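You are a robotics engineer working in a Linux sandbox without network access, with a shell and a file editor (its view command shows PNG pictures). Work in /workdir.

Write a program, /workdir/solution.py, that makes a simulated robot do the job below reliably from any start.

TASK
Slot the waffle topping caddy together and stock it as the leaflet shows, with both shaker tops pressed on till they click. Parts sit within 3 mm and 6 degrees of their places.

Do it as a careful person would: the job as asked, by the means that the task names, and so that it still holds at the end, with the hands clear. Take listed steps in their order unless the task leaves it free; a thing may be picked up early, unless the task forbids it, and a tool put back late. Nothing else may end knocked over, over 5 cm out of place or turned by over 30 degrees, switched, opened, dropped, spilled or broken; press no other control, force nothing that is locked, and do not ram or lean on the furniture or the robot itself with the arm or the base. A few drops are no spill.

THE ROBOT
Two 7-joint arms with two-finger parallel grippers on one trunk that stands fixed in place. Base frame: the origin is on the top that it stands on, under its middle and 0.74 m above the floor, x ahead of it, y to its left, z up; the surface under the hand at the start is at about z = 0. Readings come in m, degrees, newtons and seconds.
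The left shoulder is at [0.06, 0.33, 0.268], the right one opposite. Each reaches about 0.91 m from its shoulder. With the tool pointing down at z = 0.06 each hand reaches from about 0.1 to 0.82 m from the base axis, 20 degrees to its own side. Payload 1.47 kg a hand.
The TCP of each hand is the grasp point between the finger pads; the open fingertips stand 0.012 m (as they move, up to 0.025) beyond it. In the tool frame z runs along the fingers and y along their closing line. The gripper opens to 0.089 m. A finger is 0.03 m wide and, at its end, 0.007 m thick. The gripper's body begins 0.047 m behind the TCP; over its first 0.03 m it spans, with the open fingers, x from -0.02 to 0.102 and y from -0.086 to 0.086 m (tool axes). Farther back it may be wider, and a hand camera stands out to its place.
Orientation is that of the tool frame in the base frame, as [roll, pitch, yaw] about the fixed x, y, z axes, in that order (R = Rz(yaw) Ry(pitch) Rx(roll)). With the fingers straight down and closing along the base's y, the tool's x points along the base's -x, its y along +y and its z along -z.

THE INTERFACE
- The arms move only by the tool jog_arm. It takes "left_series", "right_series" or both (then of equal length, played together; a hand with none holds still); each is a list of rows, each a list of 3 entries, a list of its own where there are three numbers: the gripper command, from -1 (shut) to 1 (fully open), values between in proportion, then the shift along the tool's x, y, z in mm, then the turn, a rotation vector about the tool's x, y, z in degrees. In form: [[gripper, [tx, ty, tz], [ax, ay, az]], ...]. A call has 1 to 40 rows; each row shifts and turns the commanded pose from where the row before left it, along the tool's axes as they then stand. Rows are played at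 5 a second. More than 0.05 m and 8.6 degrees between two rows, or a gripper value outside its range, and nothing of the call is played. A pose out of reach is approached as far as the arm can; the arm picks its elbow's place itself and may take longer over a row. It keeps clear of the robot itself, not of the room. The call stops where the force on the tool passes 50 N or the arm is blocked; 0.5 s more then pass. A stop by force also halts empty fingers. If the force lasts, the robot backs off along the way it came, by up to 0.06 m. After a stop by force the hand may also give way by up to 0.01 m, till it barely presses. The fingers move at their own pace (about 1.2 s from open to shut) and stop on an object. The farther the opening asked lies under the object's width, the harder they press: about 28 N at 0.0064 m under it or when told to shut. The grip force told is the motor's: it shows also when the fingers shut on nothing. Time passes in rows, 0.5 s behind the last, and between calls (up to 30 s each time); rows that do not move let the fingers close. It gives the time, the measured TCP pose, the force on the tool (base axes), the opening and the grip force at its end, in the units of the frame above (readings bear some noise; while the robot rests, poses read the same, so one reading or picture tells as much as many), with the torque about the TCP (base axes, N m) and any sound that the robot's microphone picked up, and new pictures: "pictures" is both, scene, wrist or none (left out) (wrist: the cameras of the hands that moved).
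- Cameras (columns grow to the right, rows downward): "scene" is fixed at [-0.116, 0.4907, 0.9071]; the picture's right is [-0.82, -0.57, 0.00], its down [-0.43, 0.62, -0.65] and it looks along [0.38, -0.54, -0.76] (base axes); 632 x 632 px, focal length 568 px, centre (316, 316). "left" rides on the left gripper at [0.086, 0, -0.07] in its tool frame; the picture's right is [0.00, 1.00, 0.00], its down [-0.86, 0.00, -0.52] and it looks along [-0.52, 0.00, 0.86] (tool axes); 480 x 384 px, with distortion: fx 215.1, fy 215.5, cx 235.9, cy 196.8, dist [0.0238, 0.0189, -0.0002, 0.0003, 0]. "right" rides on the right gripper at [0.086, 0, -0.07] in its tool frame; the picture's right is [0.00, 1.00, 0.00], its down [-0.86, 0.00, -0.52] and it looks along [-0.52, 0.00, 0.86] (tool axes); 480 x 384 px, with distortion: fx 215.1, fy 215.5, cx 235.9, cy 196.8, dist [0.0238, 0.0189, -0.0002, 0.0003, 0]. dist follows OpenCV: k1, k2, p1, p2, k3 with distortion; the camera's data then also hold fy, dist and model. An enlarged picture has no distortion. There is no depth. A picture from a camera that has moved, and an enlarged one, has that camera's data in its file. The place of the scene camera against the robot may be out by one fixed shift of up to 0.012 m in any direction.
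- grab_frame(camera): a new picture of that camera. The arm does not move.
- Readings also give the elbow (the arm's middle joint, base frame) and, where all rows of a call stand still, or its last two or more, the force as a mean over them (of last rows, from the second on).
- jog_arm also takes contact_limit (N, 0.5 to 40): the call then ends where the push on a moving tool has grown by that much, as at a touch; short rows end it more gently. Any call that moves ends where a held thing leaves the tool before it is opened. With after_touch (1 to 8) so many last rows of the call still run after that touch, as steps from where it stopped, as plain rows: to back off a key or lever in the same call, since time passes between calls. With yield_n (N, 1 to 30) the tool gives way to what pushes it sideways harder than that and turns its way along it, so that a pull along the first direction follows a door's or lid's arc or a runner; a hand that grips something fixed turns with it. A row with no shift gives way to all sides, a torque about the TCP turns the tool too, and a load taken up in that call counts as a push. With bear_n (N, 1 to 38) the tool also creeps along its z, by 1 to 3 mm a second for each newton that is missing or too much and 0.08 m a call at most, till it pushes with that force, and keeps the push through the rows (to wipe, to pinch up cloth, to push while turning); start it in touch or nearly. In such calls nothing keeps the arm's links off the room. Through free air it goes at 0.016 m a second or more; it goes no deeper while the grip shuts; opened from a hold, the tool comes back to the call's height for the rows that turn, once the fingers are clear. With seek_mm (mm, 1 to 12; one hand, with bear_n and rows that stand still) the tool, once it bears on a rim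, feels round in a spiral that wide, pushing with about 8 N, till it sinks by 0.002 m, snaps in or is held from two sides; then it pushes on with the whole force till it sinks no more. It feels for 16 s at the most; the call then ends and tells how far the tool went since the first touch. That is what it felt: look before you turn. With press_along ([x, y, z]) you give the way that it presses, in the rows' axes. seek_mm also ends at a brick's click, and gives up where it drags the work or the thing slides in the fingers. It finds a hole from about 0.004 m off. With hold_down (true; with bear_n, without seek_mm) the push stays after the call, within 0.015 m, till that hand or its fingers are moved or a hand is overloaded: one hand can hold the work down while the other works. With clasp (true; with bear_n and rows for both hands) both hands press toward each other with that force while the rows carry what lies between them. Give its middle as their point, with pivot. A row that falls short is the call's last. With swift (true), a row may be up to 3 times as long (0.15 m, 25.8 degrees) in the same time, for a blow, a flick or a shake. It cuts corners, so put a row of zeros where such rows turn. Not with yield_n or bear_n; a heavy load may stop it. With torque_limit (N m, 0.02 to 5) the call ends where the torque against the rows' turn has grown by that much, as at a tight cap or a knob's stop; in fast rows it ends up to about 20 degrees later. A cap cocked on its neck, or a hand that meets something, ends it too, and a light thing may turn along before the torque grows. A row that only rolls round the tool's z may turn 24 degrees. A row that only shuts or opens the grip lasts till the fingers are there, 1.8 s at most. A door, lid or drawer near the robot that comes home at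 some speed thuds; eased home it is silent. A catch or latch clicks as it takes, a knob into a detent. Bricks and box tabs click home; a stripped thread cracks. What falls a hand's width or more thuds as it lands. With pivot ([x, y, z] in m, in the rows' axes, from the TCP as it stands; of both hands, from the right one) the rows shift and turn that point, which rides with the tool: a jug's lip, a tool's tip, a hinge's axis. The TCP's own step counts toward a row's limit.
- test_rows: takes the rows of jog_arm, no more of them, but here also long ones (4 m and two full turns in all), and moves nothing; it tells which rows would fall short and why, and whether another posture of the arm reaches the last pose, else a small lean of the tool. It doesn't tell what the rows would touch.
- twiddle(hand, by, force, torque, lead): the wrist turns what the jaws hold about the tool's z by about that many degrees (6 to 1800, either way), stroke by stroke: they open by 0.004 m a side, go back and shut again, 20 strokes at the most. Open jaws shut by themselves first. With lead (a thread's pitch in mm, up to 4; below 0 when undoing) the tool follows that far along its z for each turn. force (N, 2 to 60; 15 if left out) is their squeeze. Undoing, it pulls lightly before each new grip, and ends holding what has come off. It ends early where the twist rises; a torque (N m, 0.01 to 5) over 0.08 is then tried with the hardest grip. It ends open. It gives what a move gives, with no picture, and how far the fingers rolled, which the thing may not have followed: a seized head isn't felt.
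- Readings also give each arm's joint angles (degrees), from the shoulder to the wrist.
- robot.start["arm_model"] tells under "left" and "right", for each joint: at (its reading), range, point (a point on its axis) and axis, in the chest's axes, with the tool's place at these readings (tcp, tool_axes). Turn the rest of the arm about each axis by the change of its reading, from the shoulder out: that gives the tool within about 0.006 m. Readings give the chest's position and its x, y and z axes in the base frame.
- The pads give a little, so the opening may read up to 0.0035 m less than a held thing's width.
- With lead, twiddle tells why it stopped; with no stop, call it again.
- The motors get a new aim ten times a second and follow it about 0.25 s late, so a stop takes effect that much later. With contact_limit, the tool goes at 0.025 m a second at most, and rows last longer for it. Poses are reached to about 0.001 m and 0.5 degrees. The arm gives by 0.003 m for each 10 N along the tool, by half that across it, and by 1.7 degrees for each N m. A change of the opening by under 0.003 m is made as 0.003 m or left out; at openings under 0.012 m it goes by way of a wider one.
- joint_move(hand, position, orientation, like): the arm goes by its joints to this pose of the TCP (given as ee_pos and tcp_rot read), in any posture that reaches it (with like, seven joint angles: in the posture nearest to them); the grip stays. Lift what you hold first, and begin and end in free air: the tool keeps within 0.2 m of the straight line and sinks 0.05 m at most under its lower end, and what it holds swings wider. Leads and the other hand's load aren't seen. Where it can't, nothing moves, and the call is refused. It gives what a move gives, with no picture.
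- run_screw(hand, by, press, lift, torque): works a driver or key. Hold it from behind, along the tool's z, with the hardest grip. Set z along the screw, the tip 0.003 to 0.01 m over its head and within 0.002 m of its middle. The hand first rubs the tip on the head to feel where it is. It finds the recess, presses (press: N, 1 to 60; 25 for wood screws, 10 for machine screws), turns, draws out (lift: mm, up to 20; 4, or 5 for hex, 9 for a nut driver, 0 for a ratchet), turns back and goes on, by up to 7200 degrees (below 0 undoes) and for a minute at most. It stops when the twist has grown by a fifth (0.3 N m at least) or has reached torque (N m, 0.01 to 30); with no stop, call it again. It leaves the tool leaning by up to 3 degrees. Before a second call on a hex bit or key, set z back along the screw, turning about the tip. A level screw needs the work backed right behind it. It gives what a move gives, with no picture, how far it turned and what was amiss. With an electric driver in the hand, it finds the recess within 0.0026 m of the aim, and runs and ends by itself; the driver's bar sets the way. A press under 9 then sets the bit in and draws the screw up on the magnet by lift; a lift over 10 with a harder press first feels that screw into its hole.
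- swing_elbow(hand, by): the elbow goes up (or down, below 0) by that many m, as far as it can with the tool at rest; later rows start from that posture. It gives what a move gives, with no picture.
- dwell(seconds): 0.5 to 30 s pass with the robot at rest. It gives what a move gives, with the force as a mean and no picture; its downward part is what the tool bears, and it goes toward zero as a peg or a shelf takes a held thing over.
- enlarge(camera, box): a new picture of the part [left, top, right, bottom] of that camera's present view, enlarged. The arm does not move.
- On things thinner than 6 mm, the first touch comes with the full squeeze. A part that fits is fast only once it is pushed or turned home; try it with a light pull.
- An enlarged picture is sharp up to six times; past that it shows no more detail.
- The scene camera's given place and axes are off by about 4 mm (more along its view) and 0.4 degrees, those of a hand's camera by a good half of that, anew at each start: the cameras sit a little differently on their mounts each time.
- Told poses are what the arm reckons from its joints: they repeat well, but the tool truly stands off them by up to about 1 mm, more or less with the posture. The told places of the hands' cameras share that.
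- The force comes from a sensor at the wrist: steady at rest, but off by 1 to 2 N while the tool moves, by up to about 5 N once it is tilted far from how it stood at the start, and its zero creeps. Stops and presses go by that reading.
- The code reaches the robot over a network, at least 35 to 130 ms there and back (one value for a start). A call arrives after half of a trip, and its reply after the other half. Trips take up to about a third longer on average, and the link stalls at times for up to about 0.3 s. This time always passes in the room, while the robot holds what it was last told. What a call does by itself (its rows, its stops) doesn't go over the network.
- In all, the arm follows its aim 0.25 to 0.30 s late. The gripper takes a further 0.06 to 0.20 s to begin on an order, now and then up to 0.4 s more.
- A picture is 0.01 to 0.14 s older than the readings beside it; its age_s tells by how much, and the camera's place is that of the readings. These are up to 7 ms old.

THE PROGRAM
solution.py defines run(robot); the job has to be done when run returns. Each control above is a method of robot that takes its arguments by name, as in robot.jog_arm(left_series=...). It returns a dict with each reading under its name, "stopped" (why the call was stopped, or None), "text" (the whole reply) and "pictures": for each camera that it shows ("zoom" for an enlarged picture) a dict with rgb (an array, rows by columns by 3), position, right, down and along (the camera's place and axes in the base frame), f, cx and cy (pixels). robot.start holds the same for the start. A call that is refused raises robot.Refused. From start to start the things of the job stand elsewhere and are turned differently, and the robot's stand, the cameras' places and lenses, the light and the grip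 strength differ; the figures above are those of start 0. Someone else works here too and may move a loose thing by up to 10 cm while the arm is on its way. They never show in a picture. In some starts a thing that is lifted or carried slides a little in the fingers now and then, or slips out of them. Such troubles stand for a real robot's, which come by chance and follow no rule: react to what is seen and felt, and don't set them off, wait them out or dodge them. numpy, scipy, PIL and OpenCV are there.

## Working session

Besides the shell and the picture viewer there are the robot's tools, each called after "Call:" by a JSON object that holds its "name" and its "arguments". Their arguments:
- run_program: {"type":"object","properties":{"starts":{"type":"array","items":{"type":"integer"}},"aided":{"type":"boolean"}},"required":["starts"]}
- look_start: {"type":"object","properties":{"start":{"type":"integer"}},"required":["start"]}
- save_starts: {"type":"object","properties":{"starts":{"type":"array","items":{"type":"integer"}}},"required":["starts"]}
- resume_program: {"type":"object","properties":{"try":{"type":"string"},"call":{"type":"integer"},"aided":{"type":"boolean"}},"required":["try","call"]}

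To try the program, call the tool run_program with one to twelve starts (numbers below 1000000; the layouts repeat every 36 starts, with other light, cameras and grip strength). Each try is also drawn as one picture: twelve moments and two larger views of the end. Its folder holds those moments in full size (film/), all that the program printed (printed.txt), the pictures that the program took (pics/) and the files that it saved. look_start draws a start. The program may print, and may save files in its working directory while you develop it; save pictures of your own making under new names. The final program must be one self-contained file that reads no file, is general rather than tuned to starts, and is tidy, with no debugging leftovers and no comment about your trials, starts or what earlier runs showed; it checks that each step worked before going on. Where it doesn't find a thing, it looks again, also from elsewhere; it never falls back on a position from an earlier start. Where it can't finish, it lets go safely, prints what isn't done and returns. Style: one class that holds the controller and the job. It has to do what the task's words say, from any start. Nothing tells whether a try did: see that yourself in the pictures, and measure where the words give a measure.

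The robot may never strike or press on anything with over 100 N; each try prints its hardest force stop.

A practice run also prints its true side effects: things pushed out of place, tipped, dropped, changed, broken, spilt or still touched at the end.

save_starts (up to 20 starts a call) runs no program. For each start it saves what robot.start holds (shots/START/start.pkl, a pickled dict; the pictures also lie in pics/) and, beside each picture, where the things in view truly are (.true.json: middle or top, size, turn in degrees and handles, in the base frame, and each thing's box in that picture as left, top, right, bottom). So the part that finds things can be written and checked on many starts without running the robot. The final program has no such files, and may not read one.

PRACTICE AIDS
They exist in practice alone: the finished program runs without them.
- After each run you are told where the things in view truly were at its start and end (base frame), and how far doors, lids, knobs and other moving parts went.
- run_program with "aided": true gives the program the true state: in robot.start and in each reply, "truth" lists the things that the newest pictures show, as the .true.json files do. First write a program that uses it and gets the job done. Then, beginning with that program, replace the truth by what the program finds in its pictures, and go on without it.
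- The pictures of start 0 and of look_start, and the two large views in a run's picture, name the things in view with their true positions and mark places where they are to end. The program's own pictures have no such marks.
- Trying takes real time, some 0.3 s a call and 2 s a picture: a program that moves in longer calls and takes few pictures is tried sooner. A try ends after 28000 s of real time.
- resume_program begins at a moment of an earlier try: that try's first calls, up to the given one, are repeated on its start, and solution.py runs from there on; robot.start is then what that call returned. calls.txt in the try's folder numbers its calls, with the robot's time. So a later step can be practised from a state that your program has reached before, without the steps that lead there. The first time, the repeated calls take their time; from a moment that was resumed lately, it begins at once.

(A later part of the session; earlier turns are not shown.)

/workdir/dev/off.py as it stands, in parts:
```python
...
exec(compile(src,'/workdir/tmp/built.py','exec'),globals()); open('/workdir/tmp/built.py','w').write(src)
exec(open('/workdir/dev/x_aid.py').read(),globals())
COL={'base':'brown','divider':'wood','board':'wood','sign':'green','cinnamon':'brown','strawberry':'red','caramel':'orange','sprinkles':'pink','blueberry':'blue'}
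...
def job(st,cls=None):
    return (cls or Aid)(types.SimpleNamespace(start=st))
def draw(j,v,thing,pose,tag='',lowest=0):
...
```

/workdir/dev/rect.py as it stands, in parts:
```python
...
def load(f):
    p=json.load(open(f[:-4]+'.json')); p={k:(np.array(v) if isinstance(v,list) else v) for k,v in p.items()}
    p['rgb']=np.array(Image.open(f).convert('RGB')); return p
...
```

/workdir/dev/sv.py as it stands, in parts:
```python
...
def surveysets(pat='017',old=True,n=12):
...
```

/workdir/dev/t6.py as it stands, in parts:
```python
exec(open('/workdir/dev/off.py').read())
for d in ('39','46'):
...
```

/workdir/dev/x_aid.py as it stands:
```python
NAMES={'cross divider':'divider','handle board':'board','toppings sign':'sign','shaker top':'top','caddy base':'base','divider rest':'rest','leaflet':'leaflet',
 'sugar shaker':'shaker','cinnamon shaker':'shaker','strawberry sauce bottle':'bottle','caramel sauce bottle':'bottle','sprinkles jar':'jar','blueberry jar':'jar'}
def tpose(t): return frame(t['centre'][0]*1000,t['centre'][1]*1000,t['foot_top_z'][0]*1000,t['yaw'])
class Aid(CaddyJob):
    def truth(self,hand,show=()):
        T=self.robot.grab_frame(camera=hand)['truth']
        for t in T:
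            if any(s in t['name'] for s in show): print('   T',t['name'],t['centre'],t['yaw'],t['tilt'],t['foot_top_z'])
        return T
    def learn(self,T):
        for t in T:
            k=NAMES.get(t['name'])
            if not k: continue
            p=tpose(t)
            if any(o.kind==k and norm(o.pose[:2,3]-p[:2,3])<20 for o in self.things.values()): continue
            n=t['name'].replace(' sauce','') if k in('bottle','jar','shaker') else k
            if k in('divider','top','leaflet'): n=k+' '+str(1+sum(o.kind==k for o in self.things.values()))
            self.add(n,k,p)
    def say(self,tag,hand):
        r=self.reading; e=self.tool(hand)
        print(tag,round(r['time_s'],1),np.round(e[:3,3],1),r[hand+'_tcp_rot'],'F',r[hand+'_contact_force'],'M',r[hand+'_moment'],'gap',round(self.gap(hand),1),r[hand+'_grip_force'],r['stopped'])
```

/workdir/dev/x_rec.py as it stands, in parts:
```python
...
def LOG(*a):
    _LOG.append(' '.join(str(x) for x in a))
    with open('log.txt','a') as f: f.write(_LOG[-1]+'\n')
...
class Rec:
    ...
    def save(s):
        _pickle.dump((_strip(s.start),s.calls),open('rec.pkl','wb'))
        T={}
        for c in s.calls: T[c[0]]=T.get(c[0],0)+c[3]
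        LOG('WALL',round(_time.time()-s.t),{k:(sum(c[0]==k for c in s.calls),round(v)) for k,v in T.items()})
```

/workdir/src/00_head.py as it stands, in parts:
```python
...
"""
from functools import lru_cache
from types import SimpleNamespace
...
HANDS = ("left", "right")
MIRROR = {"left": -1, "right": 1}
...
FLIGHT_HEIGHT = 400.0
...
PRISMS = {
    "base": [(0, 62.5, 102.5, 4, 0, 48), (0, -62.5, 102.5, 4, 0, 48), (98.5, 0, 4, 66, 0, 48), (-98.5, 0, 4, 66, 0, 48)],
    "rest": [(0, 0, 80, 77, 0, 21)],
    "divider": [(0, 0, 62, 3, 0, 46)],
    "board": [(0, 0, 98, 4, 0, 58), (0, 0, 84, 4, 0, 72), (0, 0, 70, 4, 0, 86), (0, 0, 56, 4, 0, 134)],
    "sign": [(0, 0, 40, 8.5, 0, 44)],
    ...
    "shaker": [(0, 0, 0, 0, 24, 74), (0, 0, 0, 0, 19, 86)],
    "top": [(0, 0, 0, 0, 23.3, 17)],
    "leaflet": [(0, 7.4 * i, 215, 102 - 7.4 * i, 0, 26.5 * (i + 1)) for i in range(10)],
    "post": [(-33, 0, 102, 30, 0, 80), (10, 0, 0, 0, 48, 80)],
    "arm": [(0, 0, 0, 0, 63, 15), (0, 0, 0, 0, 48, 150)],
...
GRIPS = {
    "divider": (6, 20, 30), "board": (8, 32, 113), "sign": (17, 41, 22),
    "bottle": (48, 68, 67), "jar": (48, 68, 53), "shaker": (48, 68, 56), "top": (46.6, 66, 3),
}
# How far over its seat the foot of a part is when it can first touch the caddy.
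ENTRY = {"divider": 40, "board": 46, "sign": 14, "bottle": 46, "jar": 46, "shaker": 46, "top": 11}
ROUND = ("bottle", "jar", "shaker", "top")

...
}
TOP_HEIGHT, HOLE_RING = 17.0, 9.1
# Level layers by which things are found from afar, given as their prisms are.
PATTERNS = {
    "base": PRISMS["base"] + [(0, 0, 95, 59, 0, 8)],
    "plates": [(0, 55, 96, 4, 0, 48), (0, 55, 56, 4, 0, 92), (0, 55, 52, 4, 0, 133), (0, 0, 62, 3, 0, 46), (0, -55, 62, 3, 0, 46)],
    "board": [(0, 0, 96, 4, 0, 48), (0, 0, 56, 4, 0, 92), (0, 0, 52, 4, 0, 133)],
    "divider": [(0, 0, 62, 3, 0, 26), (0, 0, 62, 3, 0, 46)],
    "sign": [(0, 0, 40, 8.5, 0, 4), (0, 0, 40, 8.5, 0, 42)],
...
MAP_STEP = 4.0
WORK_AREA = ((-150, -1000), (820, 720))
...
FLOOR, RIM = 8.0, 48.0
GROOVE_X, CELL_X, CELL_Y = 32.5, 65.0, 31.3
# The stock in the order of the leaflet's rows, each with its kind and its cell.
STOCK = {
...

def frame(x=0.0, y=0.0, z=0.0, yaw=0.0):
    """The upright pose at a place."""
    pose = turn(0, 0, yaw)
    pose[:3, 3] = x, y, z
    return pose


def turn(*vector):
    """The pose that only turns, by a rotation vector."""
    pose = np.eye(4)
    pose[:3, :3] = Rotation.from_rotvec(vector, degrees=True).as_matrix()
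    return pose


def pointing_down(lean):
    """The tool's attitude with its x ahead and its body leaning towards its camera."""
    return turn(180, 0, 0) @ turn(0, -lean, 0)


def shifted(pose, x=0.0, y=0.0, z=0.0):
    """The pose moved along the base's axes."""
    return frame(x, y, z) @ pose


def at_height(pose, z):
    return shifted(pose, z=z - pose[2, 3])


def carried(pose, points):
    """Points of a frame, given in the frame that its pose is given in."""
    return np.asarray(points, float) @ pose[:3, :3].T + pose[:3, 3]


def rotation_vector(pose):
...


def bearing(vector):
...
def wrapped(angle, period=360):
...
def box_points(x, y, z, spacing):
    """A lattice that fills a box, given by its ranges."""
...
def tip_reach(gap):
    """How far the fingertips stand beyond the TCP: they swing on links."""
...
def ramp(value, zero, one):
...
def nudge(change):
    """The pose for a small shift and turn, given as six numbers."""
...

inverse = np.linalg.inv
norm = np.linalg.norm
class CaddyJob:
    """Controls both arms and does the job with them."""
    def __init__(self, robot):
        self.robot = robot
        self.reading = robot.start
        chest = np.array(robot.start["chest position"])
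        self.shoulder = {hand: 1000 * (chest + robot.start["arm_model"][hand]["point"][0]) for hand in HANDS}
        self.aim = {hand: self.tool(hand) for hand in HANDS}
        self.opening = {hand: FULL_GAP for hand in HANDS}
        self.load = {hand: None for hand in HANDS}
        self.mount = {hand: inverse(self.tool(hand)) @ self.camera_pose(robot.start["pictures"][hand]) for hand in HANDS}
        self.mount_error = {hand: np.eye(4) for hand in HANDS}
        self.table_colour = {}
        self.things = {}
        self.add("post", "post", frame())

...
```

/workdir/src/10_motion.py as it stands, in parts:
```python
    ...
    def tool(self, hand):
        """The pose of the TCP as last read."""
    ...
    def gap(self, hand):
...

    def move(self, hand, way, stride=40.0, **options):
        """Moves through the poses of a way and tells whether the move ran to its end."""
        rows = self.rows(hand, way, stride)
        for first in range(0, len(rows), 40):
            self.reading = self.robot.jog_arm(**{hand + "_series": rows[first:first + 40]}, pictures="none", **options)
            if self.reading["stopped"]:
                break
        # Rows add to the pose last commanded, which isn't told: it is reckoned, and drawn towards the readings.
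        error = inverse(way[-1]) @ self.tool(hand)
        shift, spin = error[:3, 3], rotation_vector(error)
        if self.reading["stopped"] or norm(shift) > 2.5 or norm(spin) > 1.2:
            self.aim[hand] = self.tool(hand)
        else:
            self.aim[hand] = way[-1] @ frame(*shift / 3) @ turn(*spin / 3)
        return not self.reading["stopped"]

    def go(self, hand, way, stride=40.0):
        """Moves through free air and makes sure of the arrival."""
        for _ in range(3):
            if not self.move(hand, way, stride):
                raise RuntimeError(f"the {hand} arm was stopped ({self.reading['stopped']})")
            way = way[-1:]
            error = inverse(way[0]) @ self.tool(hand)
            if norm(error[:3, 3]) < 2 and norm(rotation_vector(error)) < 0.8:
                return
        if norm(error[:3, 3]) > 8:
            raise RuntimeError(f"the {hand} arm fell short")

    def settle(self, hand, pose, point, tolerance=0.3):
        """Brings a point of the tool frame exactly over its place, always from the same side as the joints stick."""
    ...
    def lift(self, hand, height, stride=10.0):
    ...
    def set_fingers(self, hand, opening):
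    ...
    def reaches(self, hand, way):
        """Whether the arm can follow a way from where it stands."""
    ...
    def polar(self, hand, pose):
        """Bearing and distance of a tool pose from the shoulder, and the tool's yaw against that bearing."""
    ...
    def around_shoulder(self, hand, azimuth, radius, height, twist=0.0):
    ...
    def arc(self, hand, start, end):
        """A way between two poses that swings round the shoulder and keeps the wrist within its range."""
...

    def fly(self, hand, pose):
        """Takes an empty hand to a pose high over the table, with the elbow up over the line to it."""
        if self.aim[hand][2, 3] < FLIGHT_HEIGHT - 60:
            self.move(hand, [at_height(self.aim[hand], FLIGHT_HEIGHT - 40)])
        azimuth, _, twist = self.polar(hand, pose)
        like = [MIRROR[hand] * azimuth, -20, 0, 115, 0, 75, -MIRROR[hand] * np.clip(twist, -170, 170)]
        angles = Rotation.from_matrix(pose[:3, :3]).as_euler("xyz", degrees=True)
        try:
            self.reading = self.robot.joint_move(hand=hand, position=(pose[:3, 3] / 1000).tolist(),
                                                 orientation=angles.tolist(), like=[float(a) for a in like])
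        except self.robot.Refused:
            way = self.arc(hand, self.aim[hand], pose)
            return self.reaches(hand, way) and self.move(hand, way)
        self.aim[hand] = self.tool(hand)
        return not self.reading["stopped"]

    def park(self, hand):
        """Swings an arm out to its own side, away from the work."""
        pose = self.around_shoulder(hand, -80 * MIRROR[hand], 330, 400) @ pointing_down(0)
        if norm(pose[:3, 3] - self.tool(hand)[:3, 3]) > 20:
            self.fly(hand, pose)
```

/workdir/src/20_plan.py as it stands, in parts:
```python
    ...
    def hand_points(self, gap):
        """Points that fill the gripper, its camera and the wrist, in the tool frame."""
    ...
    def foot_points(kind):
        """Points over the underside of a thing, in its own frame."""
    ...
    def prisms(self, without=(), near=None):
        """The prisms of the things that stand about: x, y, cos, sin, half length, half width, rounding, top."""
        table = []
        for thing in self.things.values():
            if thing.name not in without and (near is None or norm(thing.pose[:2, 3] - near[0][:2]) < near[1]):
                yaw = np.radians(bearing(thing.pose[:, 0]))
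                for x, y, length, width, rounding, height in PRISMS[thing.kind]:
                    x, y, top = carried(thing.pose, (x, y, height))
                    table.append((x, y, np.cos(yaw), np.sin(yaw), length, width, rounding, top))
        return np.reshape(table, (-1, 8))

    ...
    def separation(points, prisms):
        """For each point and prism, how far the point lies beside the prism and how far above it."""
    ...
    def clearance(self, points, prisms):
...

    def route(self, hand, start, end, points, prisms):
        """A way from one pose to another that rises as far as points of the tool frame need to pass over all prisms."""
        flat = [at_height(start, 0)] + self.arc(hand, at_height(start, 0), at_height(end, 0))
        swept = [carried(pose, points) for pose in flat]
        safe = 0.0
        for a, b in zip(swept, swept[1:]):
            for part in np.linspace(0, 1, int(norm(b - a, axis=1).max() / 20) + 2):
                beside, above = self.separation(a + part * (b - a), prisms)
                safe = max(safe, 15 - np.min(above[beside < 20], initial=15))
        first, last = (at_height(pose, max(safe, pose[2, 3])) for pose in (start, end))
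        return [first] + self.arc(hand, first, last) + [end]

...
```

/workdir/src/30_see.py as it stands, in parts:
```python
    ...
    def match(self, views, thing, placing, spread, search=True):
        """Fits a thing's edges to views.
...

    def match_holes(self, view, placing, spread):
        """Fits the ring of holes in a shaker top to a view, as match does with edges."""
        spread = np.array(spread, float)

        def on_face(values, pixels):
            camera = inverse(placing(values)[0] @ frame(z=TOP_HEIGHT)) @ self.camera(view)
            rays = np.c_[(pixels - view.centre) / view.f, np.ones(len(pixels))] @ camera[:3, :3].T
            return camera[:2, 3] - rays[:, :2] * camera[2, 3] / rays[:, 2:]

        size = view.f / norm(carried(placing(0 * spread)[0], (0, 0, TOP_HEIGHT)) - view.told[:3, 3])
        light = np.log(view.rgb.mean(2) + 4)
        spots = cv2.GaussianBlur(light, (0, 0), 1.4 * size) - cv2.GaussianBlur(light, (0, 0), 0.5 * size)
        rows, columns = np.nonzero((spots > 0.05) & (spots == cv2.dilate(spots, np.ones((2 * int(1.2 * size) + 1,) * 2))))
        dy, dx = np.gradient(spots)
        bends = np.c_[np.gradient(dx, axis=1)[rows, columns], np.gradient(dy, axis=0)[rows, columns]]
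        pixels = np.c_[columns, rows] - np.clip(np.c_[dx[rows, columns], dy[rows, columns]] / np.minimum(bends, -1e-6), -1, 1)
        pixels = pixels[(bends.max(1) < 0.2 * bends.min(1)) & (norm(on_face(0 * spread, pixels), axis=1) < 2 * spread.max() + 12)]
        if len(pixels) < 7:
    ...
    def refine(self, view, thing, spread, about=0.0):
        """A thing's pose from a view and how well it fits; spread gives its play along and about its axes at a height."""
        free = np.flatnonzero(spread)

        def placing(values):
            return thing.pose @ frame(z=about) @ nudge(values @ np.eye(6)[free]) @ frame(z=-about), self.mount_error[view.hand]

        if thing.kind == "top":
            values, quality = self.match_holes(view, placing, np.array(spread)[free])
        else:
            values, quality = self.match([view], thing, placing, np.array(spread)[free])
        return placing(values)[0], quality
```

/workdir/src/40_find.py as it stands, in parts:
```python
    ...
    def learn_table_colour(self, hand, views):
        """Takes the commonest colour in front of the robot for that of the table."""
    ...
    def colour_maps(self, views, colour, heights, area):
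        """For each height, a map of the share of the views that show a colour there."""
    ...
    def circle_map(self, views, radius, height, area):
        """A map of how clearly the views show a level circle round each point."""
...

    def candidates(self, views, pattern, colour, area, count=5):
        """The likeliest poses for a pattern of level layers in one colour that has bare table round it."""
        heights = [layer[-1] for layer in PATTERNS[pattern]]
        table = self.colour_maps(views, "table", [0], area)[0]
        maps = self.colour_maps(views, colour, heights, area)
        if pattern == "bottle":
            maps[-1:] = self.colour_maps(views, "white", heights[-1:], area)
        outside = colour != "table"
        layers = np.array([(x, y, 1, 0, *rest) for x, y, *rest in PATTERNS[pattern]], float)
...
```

```bash
cd /workdir; python - <<'EOF'
p='/workdir/src/00_head.py'; s=open(p).read()
s=s.replace('''    "top": [(0, 0, 0, 0, 23.3, 17)],
''','''    "top": [(0, 0, 0, 0, 23.3, 17)],
    "capped": [(0, 0, 0, 0, 24, 92)],
''')
s=s.replace('''"shaker": (48, 68, 56), "top": (46.6, 66, 3),''','''"shaker": (48, 68, 56), "capped": (48, 68, 56), "top": (46.6, 66, 3),''')
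s=s.replace('''"shaker": 46, "top": 11}''','''"shaker": 46, "capped": 46, "top": 11}''')
s=s.replace('ROUND = ("bottle", "jar", "shaker", "top")','''ROUND = ("bottle", "jar", "shaker", "capped", "top")
# Where the foot of a part is tried, one after the other, when it doesn't go in.
TAPS = [(0, 0), (0, 0), (0.8, 0), (-0.8, 0), (0, 0.7), (0, -0.7), (0.8, 0.8), (-0.8, -0.8), (0.8, -0.8), (-0.8, 0.8),
        (1.6, 0), (-1.6, 0), (0, 1.4), (0, -1.4)]
# The survey of the table: bearing and distance from the shoulder, and the tool's lean.
SURVEY = {
    "left": [(20, 360, -14), (-15, 450, -20), (-45, 360, -14), (-75, 300, -5)],
    "right": [(78, 300, -5), (50, 360, -14), (30, 450, -20), (0, 330, -8), (-15, 450, -20), (-50, 450, -20), (-90, 360, -14), (-140, 330, -8)],
}''')
s=s.replace("TOP_HEIGHT, HOLE_RING = 17.0, 9.1","HOLE_RING = 9.1")
a=s.index('    "plates": ['); b=s.index('    "board": [(0, 0, 96')
s=s[:a]+s[b:]
a=s.index("# The stock in the order"); b=s.index("def frame(")
s=s[:a]+'''TOP_SEAT, SIGN_SEAT = 75.0, 120.0
# The stock, the back row first: kind, colour, column and row. A row's middle goes in while there is room beside it.
STOCK = {
    "blueberry jar": ("jar", "blue", 0, 1), "strawberry bottle": ("bottle", "red", -1, 1), "caramel bottle": ("bottle", "orange", 1, 1),
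    "sprinkles jar": ("jar", "pink", 0, -1), "sugar shaker": ("shaker", "white", -1, -1), "cinnamon shaker": ("shaker", "brown", 1, -1),
}
TOPS = {"first shaker top": "sugar shaker", "second shaker top": "cinnamon shaker"}
DIVIDERS = {"first divider": -1, "second divider": 1}
STEPS = [*DIVIDERS, "board", *STOCK, *TOPS, "sign"]


'''+s[b:]
s=s.replace('''inverse = np.linalg.inv''','''def apart(one, other):
    """The level distance between two poses."""
    return norm(one[:2, 3] - other[:2, 3])


def height_of(kind):
    return PRISMS[kind][-1][-1]


inverse = np.linalg.inv''')
a=s.index("        self.things = {}")
s=s[:a]+'''        self.calibrated = []
        self.hand = HANDS[0]
        self.bare_table = None
        self.things = {}
        self.add("post", "post", frame())
        for hand in HANDS:
            self.add(hand + " arm", "arm", frame(*self.shoulder[hand][:2]))

    def add(self, name, kind, pose, colour=None):
        self.things[name] = SimpleNamespace(name=name, kind=kind, pose=pose, colour=colour, placed=False, lost=False)
        return self.things[name]
'''
open(p,'w').write(s)

p='/workdir/src/10_motion.py'; s=open(p).read()
s=s.replace('''    def move(self, hand, way, stride=40.0, **options):
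        """Moves through the poses of a way and tells whether the move ran to its end."""
''','''    def move(self, hand, way, stride=40.0, **options):
        """Moves through the poses of a way and tells whether the move ran to its end."""
        before = self.tool(hand)
''')
s=s.replace('''        return not self.reading["stopped"]

    def go(''','''        thing = self.load[hand]
        if thing:
            thing.pose = self.tool(hand) @ inverse(before) @ thing.pose
            if "left the tool" in (self.reading["stopped"] or "") or self.gap(hand) < GRIPS[thing.kind][0] - 4.5:
                thing.lost, self.load[hand] = True, None
                raise RuntimeError(f"the {thing.name} slipped out of the {hand} hand")
        return not self.reading["stopped"]

    def go(''')
s=s.replace('''            if not self.move(hand, way, stride):
                raise RuntimeError(f"the {hand} arm was stopped''','''            if not self.move(hand, way + way[-1:], stride):
                raise RuntimeError(f"the {hand} arm was stopped''')
a=s.index("    def fly(")
s=s[:a]+'''    def fly(self, hand, pose):
        """Takes a hand to a pose high over the table, an empty one with the elbow up over the line to it."""
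        if self.aim[hand][2, 3] < FLIGHT_HEIGHT - 80:
            rise = self.eased(at_height(self.aim[hand], max(self.aim[hand][2, 3], 230)))
            self.move(hand, [at_height(self.aim[hand], rise[2, 3]), rise, at_height(rise, FLIGHT_HEIGHT - 40)])
        azimuth, _, twist = self.polar(hand, pose)
        like = [MIRROR[hand] * azimuth, -20, 0, 115, 0, 75, -MIRROR[hand] * np.clip(twist, -170, 170)]
        angles = Rotation.from_matrix(pose[:3, :3]).as_euler("xyz", degrees=True)
        if not self.load[hand]:
            with suppress(self.robot.Refused):
                self.reading = self.robot.joint_move(hand=hand, position=(pose[:3, 3] / 1000).tolist(),
                                                     orientation=angles.tolist(), like=[float(a) for a in like])
                self.aim[hand] = self.tool(hand)
                return not self.reading["stopped"]
        way = self.arc(hand, self.aim[hand], pose) + [pose]
        return self.reaches(hand, way) and self.move(hand, way)

    def park(self, hand):
        """Swings an arm out to its own side, away from the work."""
        pose = self.around_shoulder(hand, -115 * MIRROR[hand], 450, 420) @ pointing_down(0)
        if apart(pose, self.tool(hand)) > 20:
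            self.fly(hand, pose)

    def use(self, hand):
        """Makes room for an arm."""
        self.park(HANDS[1 - HANDS.index(hand)])
        self.hand = hand

    def wait(self, seconds):
        self.reading = self.robot.dwell(seconds=seconds)
'''
open(p,'w').write(s)
p='/workdir/src/00_head.py'; s=open(p).read()
s=s.replace("from functools import","from contextlib import suppress\nfrom functools import"); open(p,'w').write(s)

p='/workdir/src/20_plan.py'; s=open(p).read()
s=s.replace("if thing.name not in without and (near","if thing.name not in without and not thing.lost and (near")
a=s.index("    def route(")
s=s[:a]+'''    def columns(self):
        """The upright parts of the robot, each with the distance that a hand has to keep from its axis."""
        return [(self.shoulder[hand][:2], 80) for hand in HANDS] + [(np.zeros(2), 45)]

    def eased(self, pose):
        """A tool pose moved out from the robot's columns to where the hand can turn freely."""
        for axis, margin in self.columns():
            offset = pose[:2, 3] - axis
            pose = shifted(pose, *offset * max((margin + 140) / norm(offset) - 1, 0))
        return pose

    def route(self, hand, start, end, points, prisms):
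        """A way from one pose to another that rises as far as points of the tool frame need to pass over all prisms."""
        def across(first, last):
            if apart(first, last) < 40 and norm(rotation_vector(inverse(first) @ last)) < 10:
                return [first, last]
            return [first, self.eased(first), *self.arc(hand, self.eased(first), self.eased(last)), last]

        swept = [carried(pose, points) for pose in across(at_height(start, 0), at_height(end, 0))]
        safe = 0.0
        for a, b in zip(swept, swept[1:]):
            for part in np.linspace(0, 1, int(norm(b - a, axis=1).max() / 20) + 2):
                beside, above = self.separation(a + part * (b - a), prisms)
                safe = max(safe, 15 - np.min(above[beside < 20], initial=15))
        return across(*(at_height(pose, max(safe, pose[2, 3])) for pose in (start, end))) + [end]

    def envelope(self, hand, grasp=None, kind=None):
        """The points of a hand and of what it holds, in the tool frame."""
        if grasp is None and self.load[hand]:
            grasp, kind = inverse(self.load[hand].pose) @ self.tool(hand), self.load[hand].kind
        if grasp is None:
            return self.hand_points(self.opening[hand])
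        return np.vstack([self.hand_points(GRIPS[kind][0]), carried(inverse(grasp), self.foot_points(kind))])

    def way_to(self, hand, pose):
        held = (self.load[hand].name,) if self.load[hand] else ()
        return self.route(hand, self.aim[hand], pose, self.envelope(hand), self.prisms(held))

    def strain(self, hand, pose):
        """A cost for how near a tool pose lies to the limits of the arm."""
        wrist = carried(pose, (0, 0, -247)) - self.shoulder[hand]
        stretch = np.hypot(norm(wrist[:2]) - 76, wrist[2])
        _, radius, twist = self.polar(hand, pose)
        camera = norm(carried(pose, (102, 0, -70))[:2] - self.shoulder[hand][:2])
        if not 100 < stretch < 655 or camera < 85:
            return np.inf
        excess = [(170 - stretch) / 20, (stretch - 560) / 30, (abs(twist) - 125) / 25, (170 - camera) / 40]
        return np.sum(np.maximum(excess, 0) ** 2) + abs(twist) / 400 + radius / 1000

    @staticmethod
    def grasp(kind, lean):
        """The tool's pose in the frame of the thing that it holds."""
        width, _, tips = GRIPS[kind]
        corner = 15 * abs(np.sin(np.radians(lean)))
        return frame(z=tips + corner * (0.8 if kind in ROUND else 0.0)) @ pointing_down(lean) @ frame(z=-tip_reach(width))

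    def in_caddy(self, pose):
        return np.all(np.abs(carried(inverse(self.things["base"].pose), pose[:3, 3])[:2]) < (100, 64))

    def opening_for(self, thing):
        width, opening, _ = GRIPS[thing.kind]
        return width + 6 if thing.kind in ROUND and self.in_caddy(thing.pose) else opening

    def options(self, thing, goals, hands):
        """Ways to take a thing and to set it at one of its goals, the best first."""
        beside_board = ("board",) if self.crowded_by_board(thing) is not None else ()
        prisms = self.prisms(without=(thing.name, *beside_board))
        open_hand, shut_hand = self.hand_points(self.opening_for(thing)), self.hand_points(GRIPS[thing.kind][0] + 5)
        spins = range(0, 360, 15) if thing.kind in ROUND else (0, 180)

        def crowding(points, least):
            room = min(self.clearance(points, prisms), points[:, 2].min() + 1)
            free = min(norm(points[:, :2] - axis, axis=1).min() - margin for axis, margin in self.columns())
            return 40 / (room - least + 1) + 20 / (free + 5) if room > least and free > 0 else np.inf

        found = []
        for lean in (0, 10, 20, 30, -10, -20):
            grasp = self.grasp(thing.kind, lean)
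            tight = [crowding(carried(goal @ grasp, shut_hand), -1) for goal in goals]
            for spin in spins:
                pick = thing.pose @ frame(yaw=spin) @ grasp
                cost = crowding(carried(pick, open_hand), -3 if self.in_caddy(thing.pose) else 1) + abs(lean) / 6
                for hand in hands:
                    for goal, crowded in zip(goals, tight):
                        total = cost + crowded / 4 + self.strain(hand, pick) + self.strain(hand, goal @ grasp) + 0.4 * (hand != self.hand)
                        if np.isfinite(total):
                            found.append(SimpleNamespace(cost=total, hand=hand, spin=spin, grasp=grasp, goal=goal))
        return sorted(found, key=lambda option: option.cost)

    def free_spots(self, thing, count):
        """Places on the bare table near the caddy where a thing can be set down with room round it."""
        rows, columns = np.nonzero(self.bare_table[::5, ::5] > PRISMS[thing.kind][0][2] + 45)
        spots = np.c_[np.c_[columns, rows] * 5 * MAP_STEP + WORK_AREA[0], 0 * rows]
        room = self.separation(spots, self.prisms((thing.name,)))[0].min(1) - PRISMS[thing.kind][0][2]
        from_robot = np.min([norm(spots[:, :2] - axis, axis=1) - margin for axis, margin in self.columns()], 0)
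        cost = norm(spots - self.things["base"].pose[:3, 3], axis=1) + 5 * np.maximum(100 - room, 0) + 3 * np.maximum(190 - from_robot, 0)
        chosen = []
        for index in np.argsort(cost):
            if room[index] > 45 and len(chosen) < count and all(norm(spots[index] - other) > 120 for other in chosen):
                chosen.append(spots[index])
        return [frame(*spot, yaw) for spot in chosen for yaw in range(0, 360, 45)]
'''
open(p,'w').write(s)

p='/workdir/src/30_see.py'; s=open(p).read()
s=s.replace("def match_holes(self, view, placing, spread):","def match_holes(self, view, thing, placing, spread):").replace("self.match_holes(view, placing","self.match_holes(view, thing, placing")
s=s.replace("frame(z=TOP_HEIGHT)","frame(z=height_of(thing.kind))").replace("(0, 0, TOP_HEIGHT)","(0, 0, height_of(thing.kind))").replace('if thing.kind == "top":','if thing.kind in ("top", "capped"):')
s+='''
    def look_at(self, hand, thing, margin=12):
        """A picture that is filled by a thing and a margin round it."""
        length, width = np.max([(abs(x) + a + r, abs(y) + b + r) for x, y, a, b, r, _ in PRISMS[thing.kind]], 0) + margin
        return self.look(hand, carried(thing.pose, box_points((-length, length), (-width, width), (0, height_of(thing.kind)), 999)))

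    def locate(self, hand, thing, shift=10.0, spin=4.0):
        """Brings the pose of a standing thing up to date, and tells whether the thing was there."""
        pose, quality = self.refine(self.look_at(hand, thing, shift + 6), thing, (shift, shift, 0, 0, 0, spin * (thing.kind not in ROUND)))
        if quality < GOOD_FIT[thing.kind]:
            return False
        if thing.kind == "base":
            for part in self.things.values():
                if part.placed:
                    part.pose = pose @ inverse(thing.pose) @ part.pose
        thing.pose = pose
        return True

    def measure_grasp(self, hand):
        """How the hand holds its load just now: the tool's pose in the frame of the thing."""
        thing = self.load[hand]
        view = self.look_at(hand, thing)
        for slide, pitch in ((6, 2), (12, 12)):
            pose, quality = self.refine(view, thing, (slide, 1, slide + 2, 0, pitch, 0.5 * (thing.kind not in ROUND)), GRIPS[thing.kind][2])
            if quality >= GOOD_FIT[thing.kind]:
                thing.pose = pose
                return inverse(pose) @ self.tool(hand)
        raise RuntimeError(f"the {thing.name} sits askew in the {hand} hand")

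    def calibrate(self, hand):
        """Finds how a hand's camera truly sits, from views of the base from many sides and heights."""
        base = self.things["base"]
        azimuth, _, _ = self.polar(hand, base.pose)
        over = frame(*base.pose[:2, 3], 250, azimuth)
        poses = [over @ frame(yaw=twist) @ pointing_down(0) for twist in (-120, -60, 0, 60, 120)]
        poses += [at_height(pose, 130) for pose in poses[::-1]]
        poses = [pose for pose in poses if self.strain(hand, pose) < 6
                 and self.clearance(carried(pose, self.hand_points(20)), self.prisms()) > 20]
        if len(poses) < 3:
            return
        self.use(hand)
        self.overlook(hand, base.pose)
        self.opening[hand], views = 20, []
        for pose in poses:
            way = self.way_to(hand, pose)
            if self.reaches(hand, way):
                self.go(hand, way)
                if not views and not self.locate(hand, base):
                    raise RuntimeError("the base isn't where it was")
                views.append(self.look_at(hand, base))

        def placing(values):
            return base.pose @ frame(*values[:2], 0, values[2]), self.mount_error[hand] @ nudge(values[3:])

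        for _ in range(3 * (len(views) >= 3)):
            values, quality = self.match(views, base, placing, (5, 5, 2, 3, 3, 3, 0.3, 0.3, 0.3), search=False)
            base.pose, self.mount_error[hand] = placing(values)
        if len(views) >= 3 and quality >= GOOD_FIT["base"]:
            self.calibrated.append(hand)
        else:
            self.mount_error[hand] = np.eye(4)
'''
open(p,'w').write(s)
p='/workdir/src/00_head.py'; s=open(p).read()
s=s.replace("HOLE_RING = 9.1\n",'''HOLE_RING = 9.1
# The share of its edges or holes that has to be found for a thing to count as seen.
GOOD_FIT = {"base": 0.5, "divider": 0.55, "board": 0.5, "sign": 0.4, "bottle": 0.3, "jar": 0.3, "shaker": 0.3, "capped": 0.55, "top": 0.55}
'''); open(p,'w').write(s)

p='/workdir/src/40_find.py'; s=open(p).read()
a=s.index("    def candidates(")
s=s[:a]+'''    def candidates(self, views, thing, area):
        """The likeliest poses for a thing: its layers show its colour, bare table is round it, and nothing else stands there."""
        layers = np.array([(x, y, 1, 0, *rest) for x, y, *rest in PATTERNS[thing.kind]], float)
        heights = layers[:, -1] + thing.pose[2, 3]
        table = self.colour_maps(views, "table", [0], area)[0]
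        maps = self.colour_maps(views, thing.colour, heights, area)
        if thing.kind == "bottle":
            maps[-1:] = self.colour_maps(views, "white", heights[-1:], area)
        extent = int(np.max(np.hypot(layers[:, 4], np.abs(layers[:, 1]) + layers[:, 5]) + layers[:, 6] + 35) / MAP_STEP)
        y, x = np.mgrid[-extent:extent + 1, -extent:extent + 1] * MAP_STEP
        best, best_yaw = np.zeros_like(table), np.zeros_like(table)
        for yaw in [0] if thing.kind in ROUND else range(-180, 0, 4):
            beside, _ = self.separation(carried(frame(yaw=-yaw), np.c_[x.ravel(), y.ravel(), 0 * x.ravel()]), layers)
            beside = beside.T.reshape(-1, *x.shape)
            around = (beside.min(0) > 8) * (beside.min(0) < 32) * 1.0
            around /= around.sum()
            masks = [mask / mask.sum() - around * (thing.colour != "table") for mask in ramp(beside, 2, -2)]
            score = np.prod([np.maximum(cv2.filter2D(layer, -1, mask), 0.02) for layer, mask in zip(maps, masks)], 0) ** (1 / len(maps))
            if thing.kind == "top":
                score = ramp(score, 0.2, 0.6) * self.circle_map(views, layers[0, -2], heights[0], area)
            score *= ramp(cv2.filter2D(table, -1, around), 0.1, 0.45)
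            best_yaw[score > best] = yaw
            best = np.maximum(best, score)
        places = np.dstack([*np.indices(best.shape)[::-1] * MAP_STEP + np.reshape(area[0], (2, 1, 1)), 0 * best])
        likely = best > 0.15
        room = self.separation(places[likely], self.prisms((thing.name, "rest")))[0].min(1)
        best[likely] *= room > np.max(layers[:, 5] + layers[:, 6]) + (20 if thing.kind == "divider" else -8)
        found = []
        while best.max() > 0.15 and len(found) < 5:
            row, column = np.unravel_index(best.argmax(), best.shape)
            found.append(frame(*places[row, column, :2], thing.pose[2, 3], best_yaw[row, column]))
            cv2.circle(best, (int(column), int(row)), extent * 2 // 3, 0, -1)
        return found

    def overlook(self, hand, pose, twist=0.0):
        """Takes a hand high up to where its camera looks down on a place."""
        azimuth, distance, _ = self.polar(hand, pose)
        radius = np.clip(distance, 260, 480)
        lean = -np.clip((distance - radius) / 8, 0, 25)
        return self.fly(hand, self.around_shoulder(hand, azimuth, radius, 370, twist) @ pointing_down(lean))

    def nearest_hand(self, pose):
        loaded = [hand for hand in HANDS if self.load[hand]]
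        return min(loaded or HANDS, key=lambda hand: self.polar(hand, pose)[1] + 200 * (hand != self.hand))

    def find(self, thing, views, area):
        """Finds a thing in views of an area and makes sure of it with a closer look."""
        last_seen = thing.pose
        for thing.pose in self.candidates(views, thing, area):
            hand = self.nearest_hand(thing.pose)
            self.use(hand)
            if self.overlook(hand, thing.pose) and self.locate(hand, thing, 12, 5):
                thing.lost = False
                return True
        thing.pose = last_seen
        return False

    def survey(self):
        """Views of the whole table."""
        views = []
        for hand in [hand for hand in HANDS if self.load[hand]] or HANDS:
            self.use(hand)
            seen = [self.look(hand) for azimuth, radius, lean in SURVEY[hand]
                    if self.fly(hand, self.around_shoulder(hand, azimuth, radius, 420) @ pointing_down(lean))]
            if hand not in self.table_colour:
                self.learn_table_colour(hand, seen)
            views += seen
        return views

    def search(self, thing):
        """Looks for a lost thing round the place where it was last seen, then over the whole table."""
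        x, y = thing.pose[:2, 3]
        hand = self.nearest_hand(thing.pose)
        self.use(hand)
        for pause in (2, 5):
            self.overlook(hand, thing.pose)
            self.wait(pause)
            spots = [shifted(frame(x, y), *frame(yaw=angle)[:2, 0] * 90) for angle in (0, 120, 240)]
            views = [self.look(hand) for spot in spots if self.overlook(hand, spot)]
            if views and self.find(thing, views, ((x - 240, y - 240), (x + 240, y + 240))):
                return
        if not self.find(thing, self.survey(), WORK_AREA):
            raise RuntimeError(f"the {thing.name} can't be found")

    def take_stock(self):
        """Finds all parts, the leaflet and the bare table, and sets the cameras right."""
        wanted = [("base", "base", "brown", 0), ("board", "board", "wood", 5), *((name, "divider", "wood", 5) for name in DIVIDERS),
                  *((name, kind, colour, 0) for name, (kind, colour, _, _) in STOCK.items() if colour != "white"),
                  ("sign", "sign", "green", 0), ("sugar shaker", "shaker", "white", 0), *((name, "top", "table", 0) for name in TOPS)]
        for name, kind, colour, z in [("leaflet", "leaflet", "white", 0), *wanted]:
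            self.add(name, kind, frame(z=z), colour).lost = True
        for _ in range(2):
            views = self.survey()
            self.note_obstacles(views)
            for name, _, _, _ in wanted:
                if self.things[name].lost:
                    self.find(self.things[name], views, WORK_AREA)
            missing = [name for name, _, _, _ in wanted if self.things[name].lost]
            if not missing:
                break
        else:
            raise RuntimeError("not found: " + ", ".join(missing))
        first, second, board = (self.things[name] for name in (*DIVIDERS, "board"))
        if apart(first.pose, board.pose) < apart(second.pose, board.pose):
            first.pose, second.pose = second.pose, first.pose
        self.add("rest", "rest", at_height(second.pose, 0))
        for hand in sorted(HANDS, key=lambda hand: hand != self.hand):
            self.calibrate(hand)
        if not self.calibrated:
            raise RuntimeError("no camera gets a good view of the base")

    def note_obstacles(self, views):
        """Maps how far each place is from the end of the bare table, and finds the stand of the leaflet."""
        table = self.colour_maps(views, "table", [0], WORK_AREA)[0]
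        self.bare_table = MAP_STEP * cv2.distanceTransform((table > 0.4).astype(np.uint8), cv2.DIST_L2, 5)
        leaflet = self.things["leaflet"]
        for pose in self.candidates(views, leaflet, ((300, -1100), (1000, 500)))[:1]:
            leaflet.pose, leaflet.lost = pose, False
'''
open(p,'w').write(s)
EOF
cat > src/50_job.py <<'EOF'

    # ---------------------------------------------------------------- handling

    @staticmethod
    def hover_height(thing):
        """How far over its grip the hand stands to look at a thing."""
        return height_of(thing.kind) - GRIPS[thing.kind][2] + 25

    @staticmethod
    def sight_height(thing):
        """How far over its seat a part is held while the seat is measured."""
        return {"top": 75, "sign": 40}.get(thing.kind, ENTRY[thing.kind] + 12)

    def crowded_by_board(self, thing):
        """The way from the handle board to a divider that stands so close that the knuckles don't fit between."""
        board = self.things["board"]
        if thing.kind == "divider" and not board.placed:
            offset = carried(inverse(thing.pose), board.pose[:3, 3])
            if abs(offset[1]) < 75 and abs(offset[0]) < 100:
                return -np.sign(offset[1]) * thing.pose[:3, 1]
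        return None

    def choose(self, thing, goals, hands):
        """Brings the hand that can best take a thing to one of its goals over the thing, and returns how it will do so."""
        options = self.options(thing, goals, hands)
        hover = self.hover_height(thing) + 70 * (self.crowded_by_board(thing) is not None)
        for hand in dict.fromkeys(option.hand for option in options):
            own = [(option, thing.pose @ frame(yaw=option.spin) @ option.grasp) for option in options if option.hand == hand]
            self.use(hand)
            self.overlook(hand, thing.pose, np.clip(self.polar(hand, own[0][1])[2], -120, 120))
            self.set_fingers(hand, self.opening_for(thing))
            for option, pick in own[:24]:
                there = self.way_to(hand, shifted(pick, z=hover))
                over = shifted(option.goal, z=self.sight_height(thing)) @ option.grasp
                onward = self.route(hand, shifted(pick, z=20), over, self.envelope(hand, option.grasp, thing.kind), self.prisms((thing.name,)))
                if self.reaches(hand, [*there, pick, *onward, option.goal @ option.grasp]):
                    self.go(hand, there)
                    return option
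        return None

    def confirm(self, hand, thing, play):
        """Makes sure that a thing still stands within some play of where it was last seen."""
        before = thing.pose
        thing.lost = not self.locate(hand, thing)
        if thing.lost or apart(thing.pose, before) > play:
            raise RuntimeError(f"the {thing.name} has moved")

    def grip(self, hand, thing, option):
        """Takes a thing by going straight down over it."""
        def pick():
            return thing.pose @ frame(yaw=option.spin) @ option.grasp

        self.settle(hand, shifted(pick(), z=self.hover_height(thing) - 15), np.zeros(3), 0.8)
        self.confirm(hand, thing, 2.5)
        if not self.move(hand, [pick()], 5, contact_limit=5):
            raise RuntimeError(f"something is in the way of the {thing.name}")
        self.shut_on(hand, thing, option)
        self.lift(hand, 20)

    def grip_beside_board(self, hand, thing, option, away):
        """Takes a divider next to the handle board: tilted away, so that a knuckle passes the handle's bar."""
        pick = thing.pose @ frame(yaw=option.spin) @ option.grasp

        def tilted(angle, about):
            return frame(*about) @ turn(*np.cross((0, 0, 1), away) * angle) @ frame(*-about) @ pick

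        self.wait(1.5)
        self.confirm(hand, thing, 2.5)
        self.opening[hand] = 15
        steep = tilted(12, carried(pick, (0, 0, tip_reach(6))) + (0, 0, 8))
        self.go(hand, [shifted(steep, *away * 12 + (0, 0, 80)), shifted(steep, *away * 12 + (0, 0, 22))], 15)
        self.settle(hand, shifted(steep, z=21), np.array([0, 0, tip_reach(6)]), 0.8)
        if not self.move(hand, [shifted(steep, z=5), tilted(4, thing.pose[:3, 3])], 4, contact_limit=5):
            self.move(hand, [shifted(steep, z=21), shifted(steep, *away * 12 + (0, 0, 22))], 8)
            raise RuntimeError(f"something is in the way of the {thing.name}")
        self.shut_on(hand, thing, option)
        self.go(hand, [self.aim[hand] @ frame(z=-20)], 5)
        self.go(hand, [shifted(self.aim[hand], *away * 14 + (0, 0, 12)), shifted(pick, *away * 24 + (0, 0, 45))], 8)

    def shut_on(self, hand, thing, option):
        self.set_fingers(hand, 0)
        if abs(self.gap(hand) - GRIPS[thing.kind][0] + 1) > 3.2:
            raise RuntimeError(f"the {hand} hand missed the {thing.name}")
        thing.pose, thing.placed, self.load[hand] = self.tool(hand) @ inverse(option.grasp), False, thing

    def take(self, thing, goals, hands):
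        """Picks a thing up so that it can be set at one of its goals, and returns how; None if no arm can do both."""
        option = self.choose(thing, goals, hands)
        if option:
            self.confirm(option.hand, thing, 8)
            away = self.crowded_by_board(thing)
            if away is None:
                self.grip(option.hand, thing, option)
            else:
                self.grip_beside_board(option.hand, thing, option, away)
        return option

    def release(self, hand):
        thing, self.load[hand] = self.load[hand], None
        self.set_fingers(hand, GRIPS[thing.kind][0] + (5.5 if thing.kind in ROUND else 9))
        self.lift(hand, self.hover_height(thing), 8)

    def set_down(self, hand, spots):
        """Stands what a hand holds on the table, at the first of some spots that it can reach."""
        thing = self.load[hand]
        grasp = inverse(thing.pose) @ self.tool(hand)
        for spot in spots:
            way = self.way_to(hand, shifted(spot, z=20) @ grasp)
            if self.clearance(carried(spot @ grasp, self.hand_points(60)), self.prisms((thing.name,))) > 3 and self.reaches(hand, way + [spot @ grasp]):
                self.go(hand, way)
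                self.lower(hand, 35, 2, 4)
                thing.pose = frame(*thing.pose[:2, 3], 0, bearing(thing.pose[:, 0]))
                return self.release(hand)
        raise RuntimeError(f"there is no room to set the {thing.name} down")

    def let_go(self):
        """Empties the hand that is in use, gently, and takes it up."""
        hand = self.hand
        thing = self.load[hand]
        if thing:
            with suppress(RuntimeError):
                self.set_down(hand, sorted(self.free_spots(thing, 3), key=lambda spot: self.strain(hand, spot @ inverse(thing.pose) @ self.tool(hand))))
        if self.load[hand]:
            with suppress(RuntimeError):
                self.lower(hand, 300, 5, 4)
            thing.lost, self.load[hand] = True, None
        if self.opening[hand] == 0:
            self.set_fingers(hand, self.gap(hand) + 8)
        self.move(hand, [at_height(self.aim[hand], max(self.aim[hand][2, 3], 200))], 10)

    # --------------------------------------------------------------------- job

    def seats(self, thing):
        """What a part goes into, and the poses in the frame of that in which the part is in its place."""
        if thing.name in DIVIDERS:
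            return self.things["base"], [frame(GROOVE_X * DIVIDERS[thing.name], 0, FLOOR, yaw) for yaw in (90, -90)]
        if thing.name in STOCK:
            _, _, column, row = STOCK[thing.name]
            return self.things["base"], [frame(column * CELL_X, row * CELL_Y, FLOOR, 90 * row)]
        if thing.name in TOPS:
            return self.things[TOPS[thing.name]], [frame(z=TOP_SEAT, yaw=yaw) for yaw in (0, 30, -30)]
        if thing.name == "sign":
            return self.things["board"], [frame(z=SIGN_SEAT, yaw=yaw) for yaw in (0, 180)]
        return self.things["base"], [frame(z=FLOOR, yaw=yaw) for yaw in (0, 180)]

    def sight(self, hand, thing, anchor, seat):
        """Holds a part over its seat and measures both; returns the seat's pose and how the part is held."""
        base = self.things["base"]
        for _ in range(3):
            grasp = inverse(thing.pose) @ self.tool(hand)
            self.go(hand, self.way_to(hand, shifted(anchor.pose @ seat, z=self.sight_height(thing)) @ grasp))
            grasp, before = self.measure_grasp(hand), base.pose
            if not self.locate(hand, base, 5, 2):
                base.lost = True
                self.search(base)
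            elif apart(base.pose, before) < 4 and anchor is base:
                return base.pose @ seat, grasp
            elif apart(base.pose, before) < 4:
                play = (3, 3, 0, 0, 0, 0) if anchor.kind in ROUND else (0, 1.5, 0, 1, 0, 1)
                pose, quality = self.refine(self.look_at(hand, anchor), anchor, play)
                return (pose if quality >= GOOD_FIT[anchor.kind] else anchor.pose) @ seat, grasp
        raise RuntimeError("the base doesn't stay in its place")

    def insert(self, hand, thing, anchor, seat):
        """Lowers a held part into its seat, feeling for the way in with light taps."""
        entry = ENTRY[thing.kind]
        for x, y in TAPS:
            goal, grasp = self.sight(hand, thing, anchor, seat)

            def height():
                return (self.tool(hand) @ inverse(grasp))[2, 3] - goal[2, 3]

            self.settle(hand, shifted(goal @ frame(x, y), z=entry + 4) @ grasp, inverse(grasp)[:3, 3])
            if self.lower(hand, 12 if thing.kind == "board" else 8.5, 1, 3):
                if height() < 12 or self.lower(hand, height() - 4, 3, 8):
                    self.lower(hand, height() + 4, 1, 5)
                if height() < 3.5:
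                    return
            self.lift(hand, entry + 8 - height(), 5)
        raise RuntimeError(f"the {thing.name} doesn't go in")

    def press(self, top):
        """Presses a shaker top with the shut fingertips, harder and harder until it clicks."""
        hand = self.hand
        self.set_fingers(hand, 0)
        poses = [frame(*top.pose[:2, 3], FLOOR + TOP_SEAT + height_of("top") + tip_reach(0), yaw) @ pointing_down(0) for yaw in range(0, 360, 15)]
        poses.sort(key=lambda pose: self.strain(hand, pose) + norm(rotation_vector(inverse(pose) @ self.aim[hand])) / 100)
        ways = (self.way_to(hand, shifted(pose, z=10)) for pose in poses[:8])
        way = next((way for way in ways if self.reaches(hand, way + [shifted(way[-1], z=-20)])), None)
        if way is None:
            raise RuntimeError(f"the {top.name} is out of reach for pressing")
        self.go(hand, way)
        self.lower(hand, 16, 1.5, 4)
        clicked = False
        for force in (10, 16, 22, 28, 33, 38):
            self.move(hand, [self.aim[hand]] * 5, bear_n=force)
            clicked = any("snap" in line or "click" in line for line in self.reading["text"].split("\n") if line.startswith("heard"))
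            if clicked:
                break
        self.aim[hand] = self.tool(hand)
        self.lift(hand, 50)
        if not clicked:
            raise RuntimeError(f"the {top.name} didn't click")

    def bring(self, thing):
        """Takes a part from where it stands and puts it in its place."""
        anchor, seats = self.seats(thing)
        option = self.take(thing, [anchor.pose @ seat for seat in seats], self.calibrated)
        if option is None:
            relay = self.take(thing, self.free_spots(thing, 3), HANDS)
            if relay:
                self.set_down(relay.hand, [relay.goal])
            raise RuntimeError(f"no arm could bring the {thing.name} to its place in one go")
        seat = inverse(anchor.pose) @ option.goal
        self.insert(option.hand, thing, anchor, seat)
        thing.pose, thing.placed = anchor.pose @ seat, True
        self.release(option.hand)

    def check(self, thing):
        """Makes sure by sight that a part sits in its place."""
        anchor, seats = self.seats(thing)
        seat = thing.pose
        self.locate(self.hand, self.things["base"], 4, 1.5)
        seat, seen = thing.pose, self.locate(self.hand, thing, 5, 2)
        if seen and apart(thing.pose, seat) < (1.8 if thing.name in STOCK else 3.5):
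            thing.pose = seat
        else:
            thing.placed, thing.lost = False, not seen
            raise RuntimeError(f"the {thing.name} isn't in its place")

    def fit(self, name):
        """Does one step of the leaflet, and tries again where something goes wrong."""
        thing = self.things[name]
        for _ in range(7):
            try:
                if thing.lost:
                    self.search(thing)
                if not thing.placed:
                    self.bring(thing)
                self.check(thing)
                if name in TOPS:
                    self.press(thing)
                return
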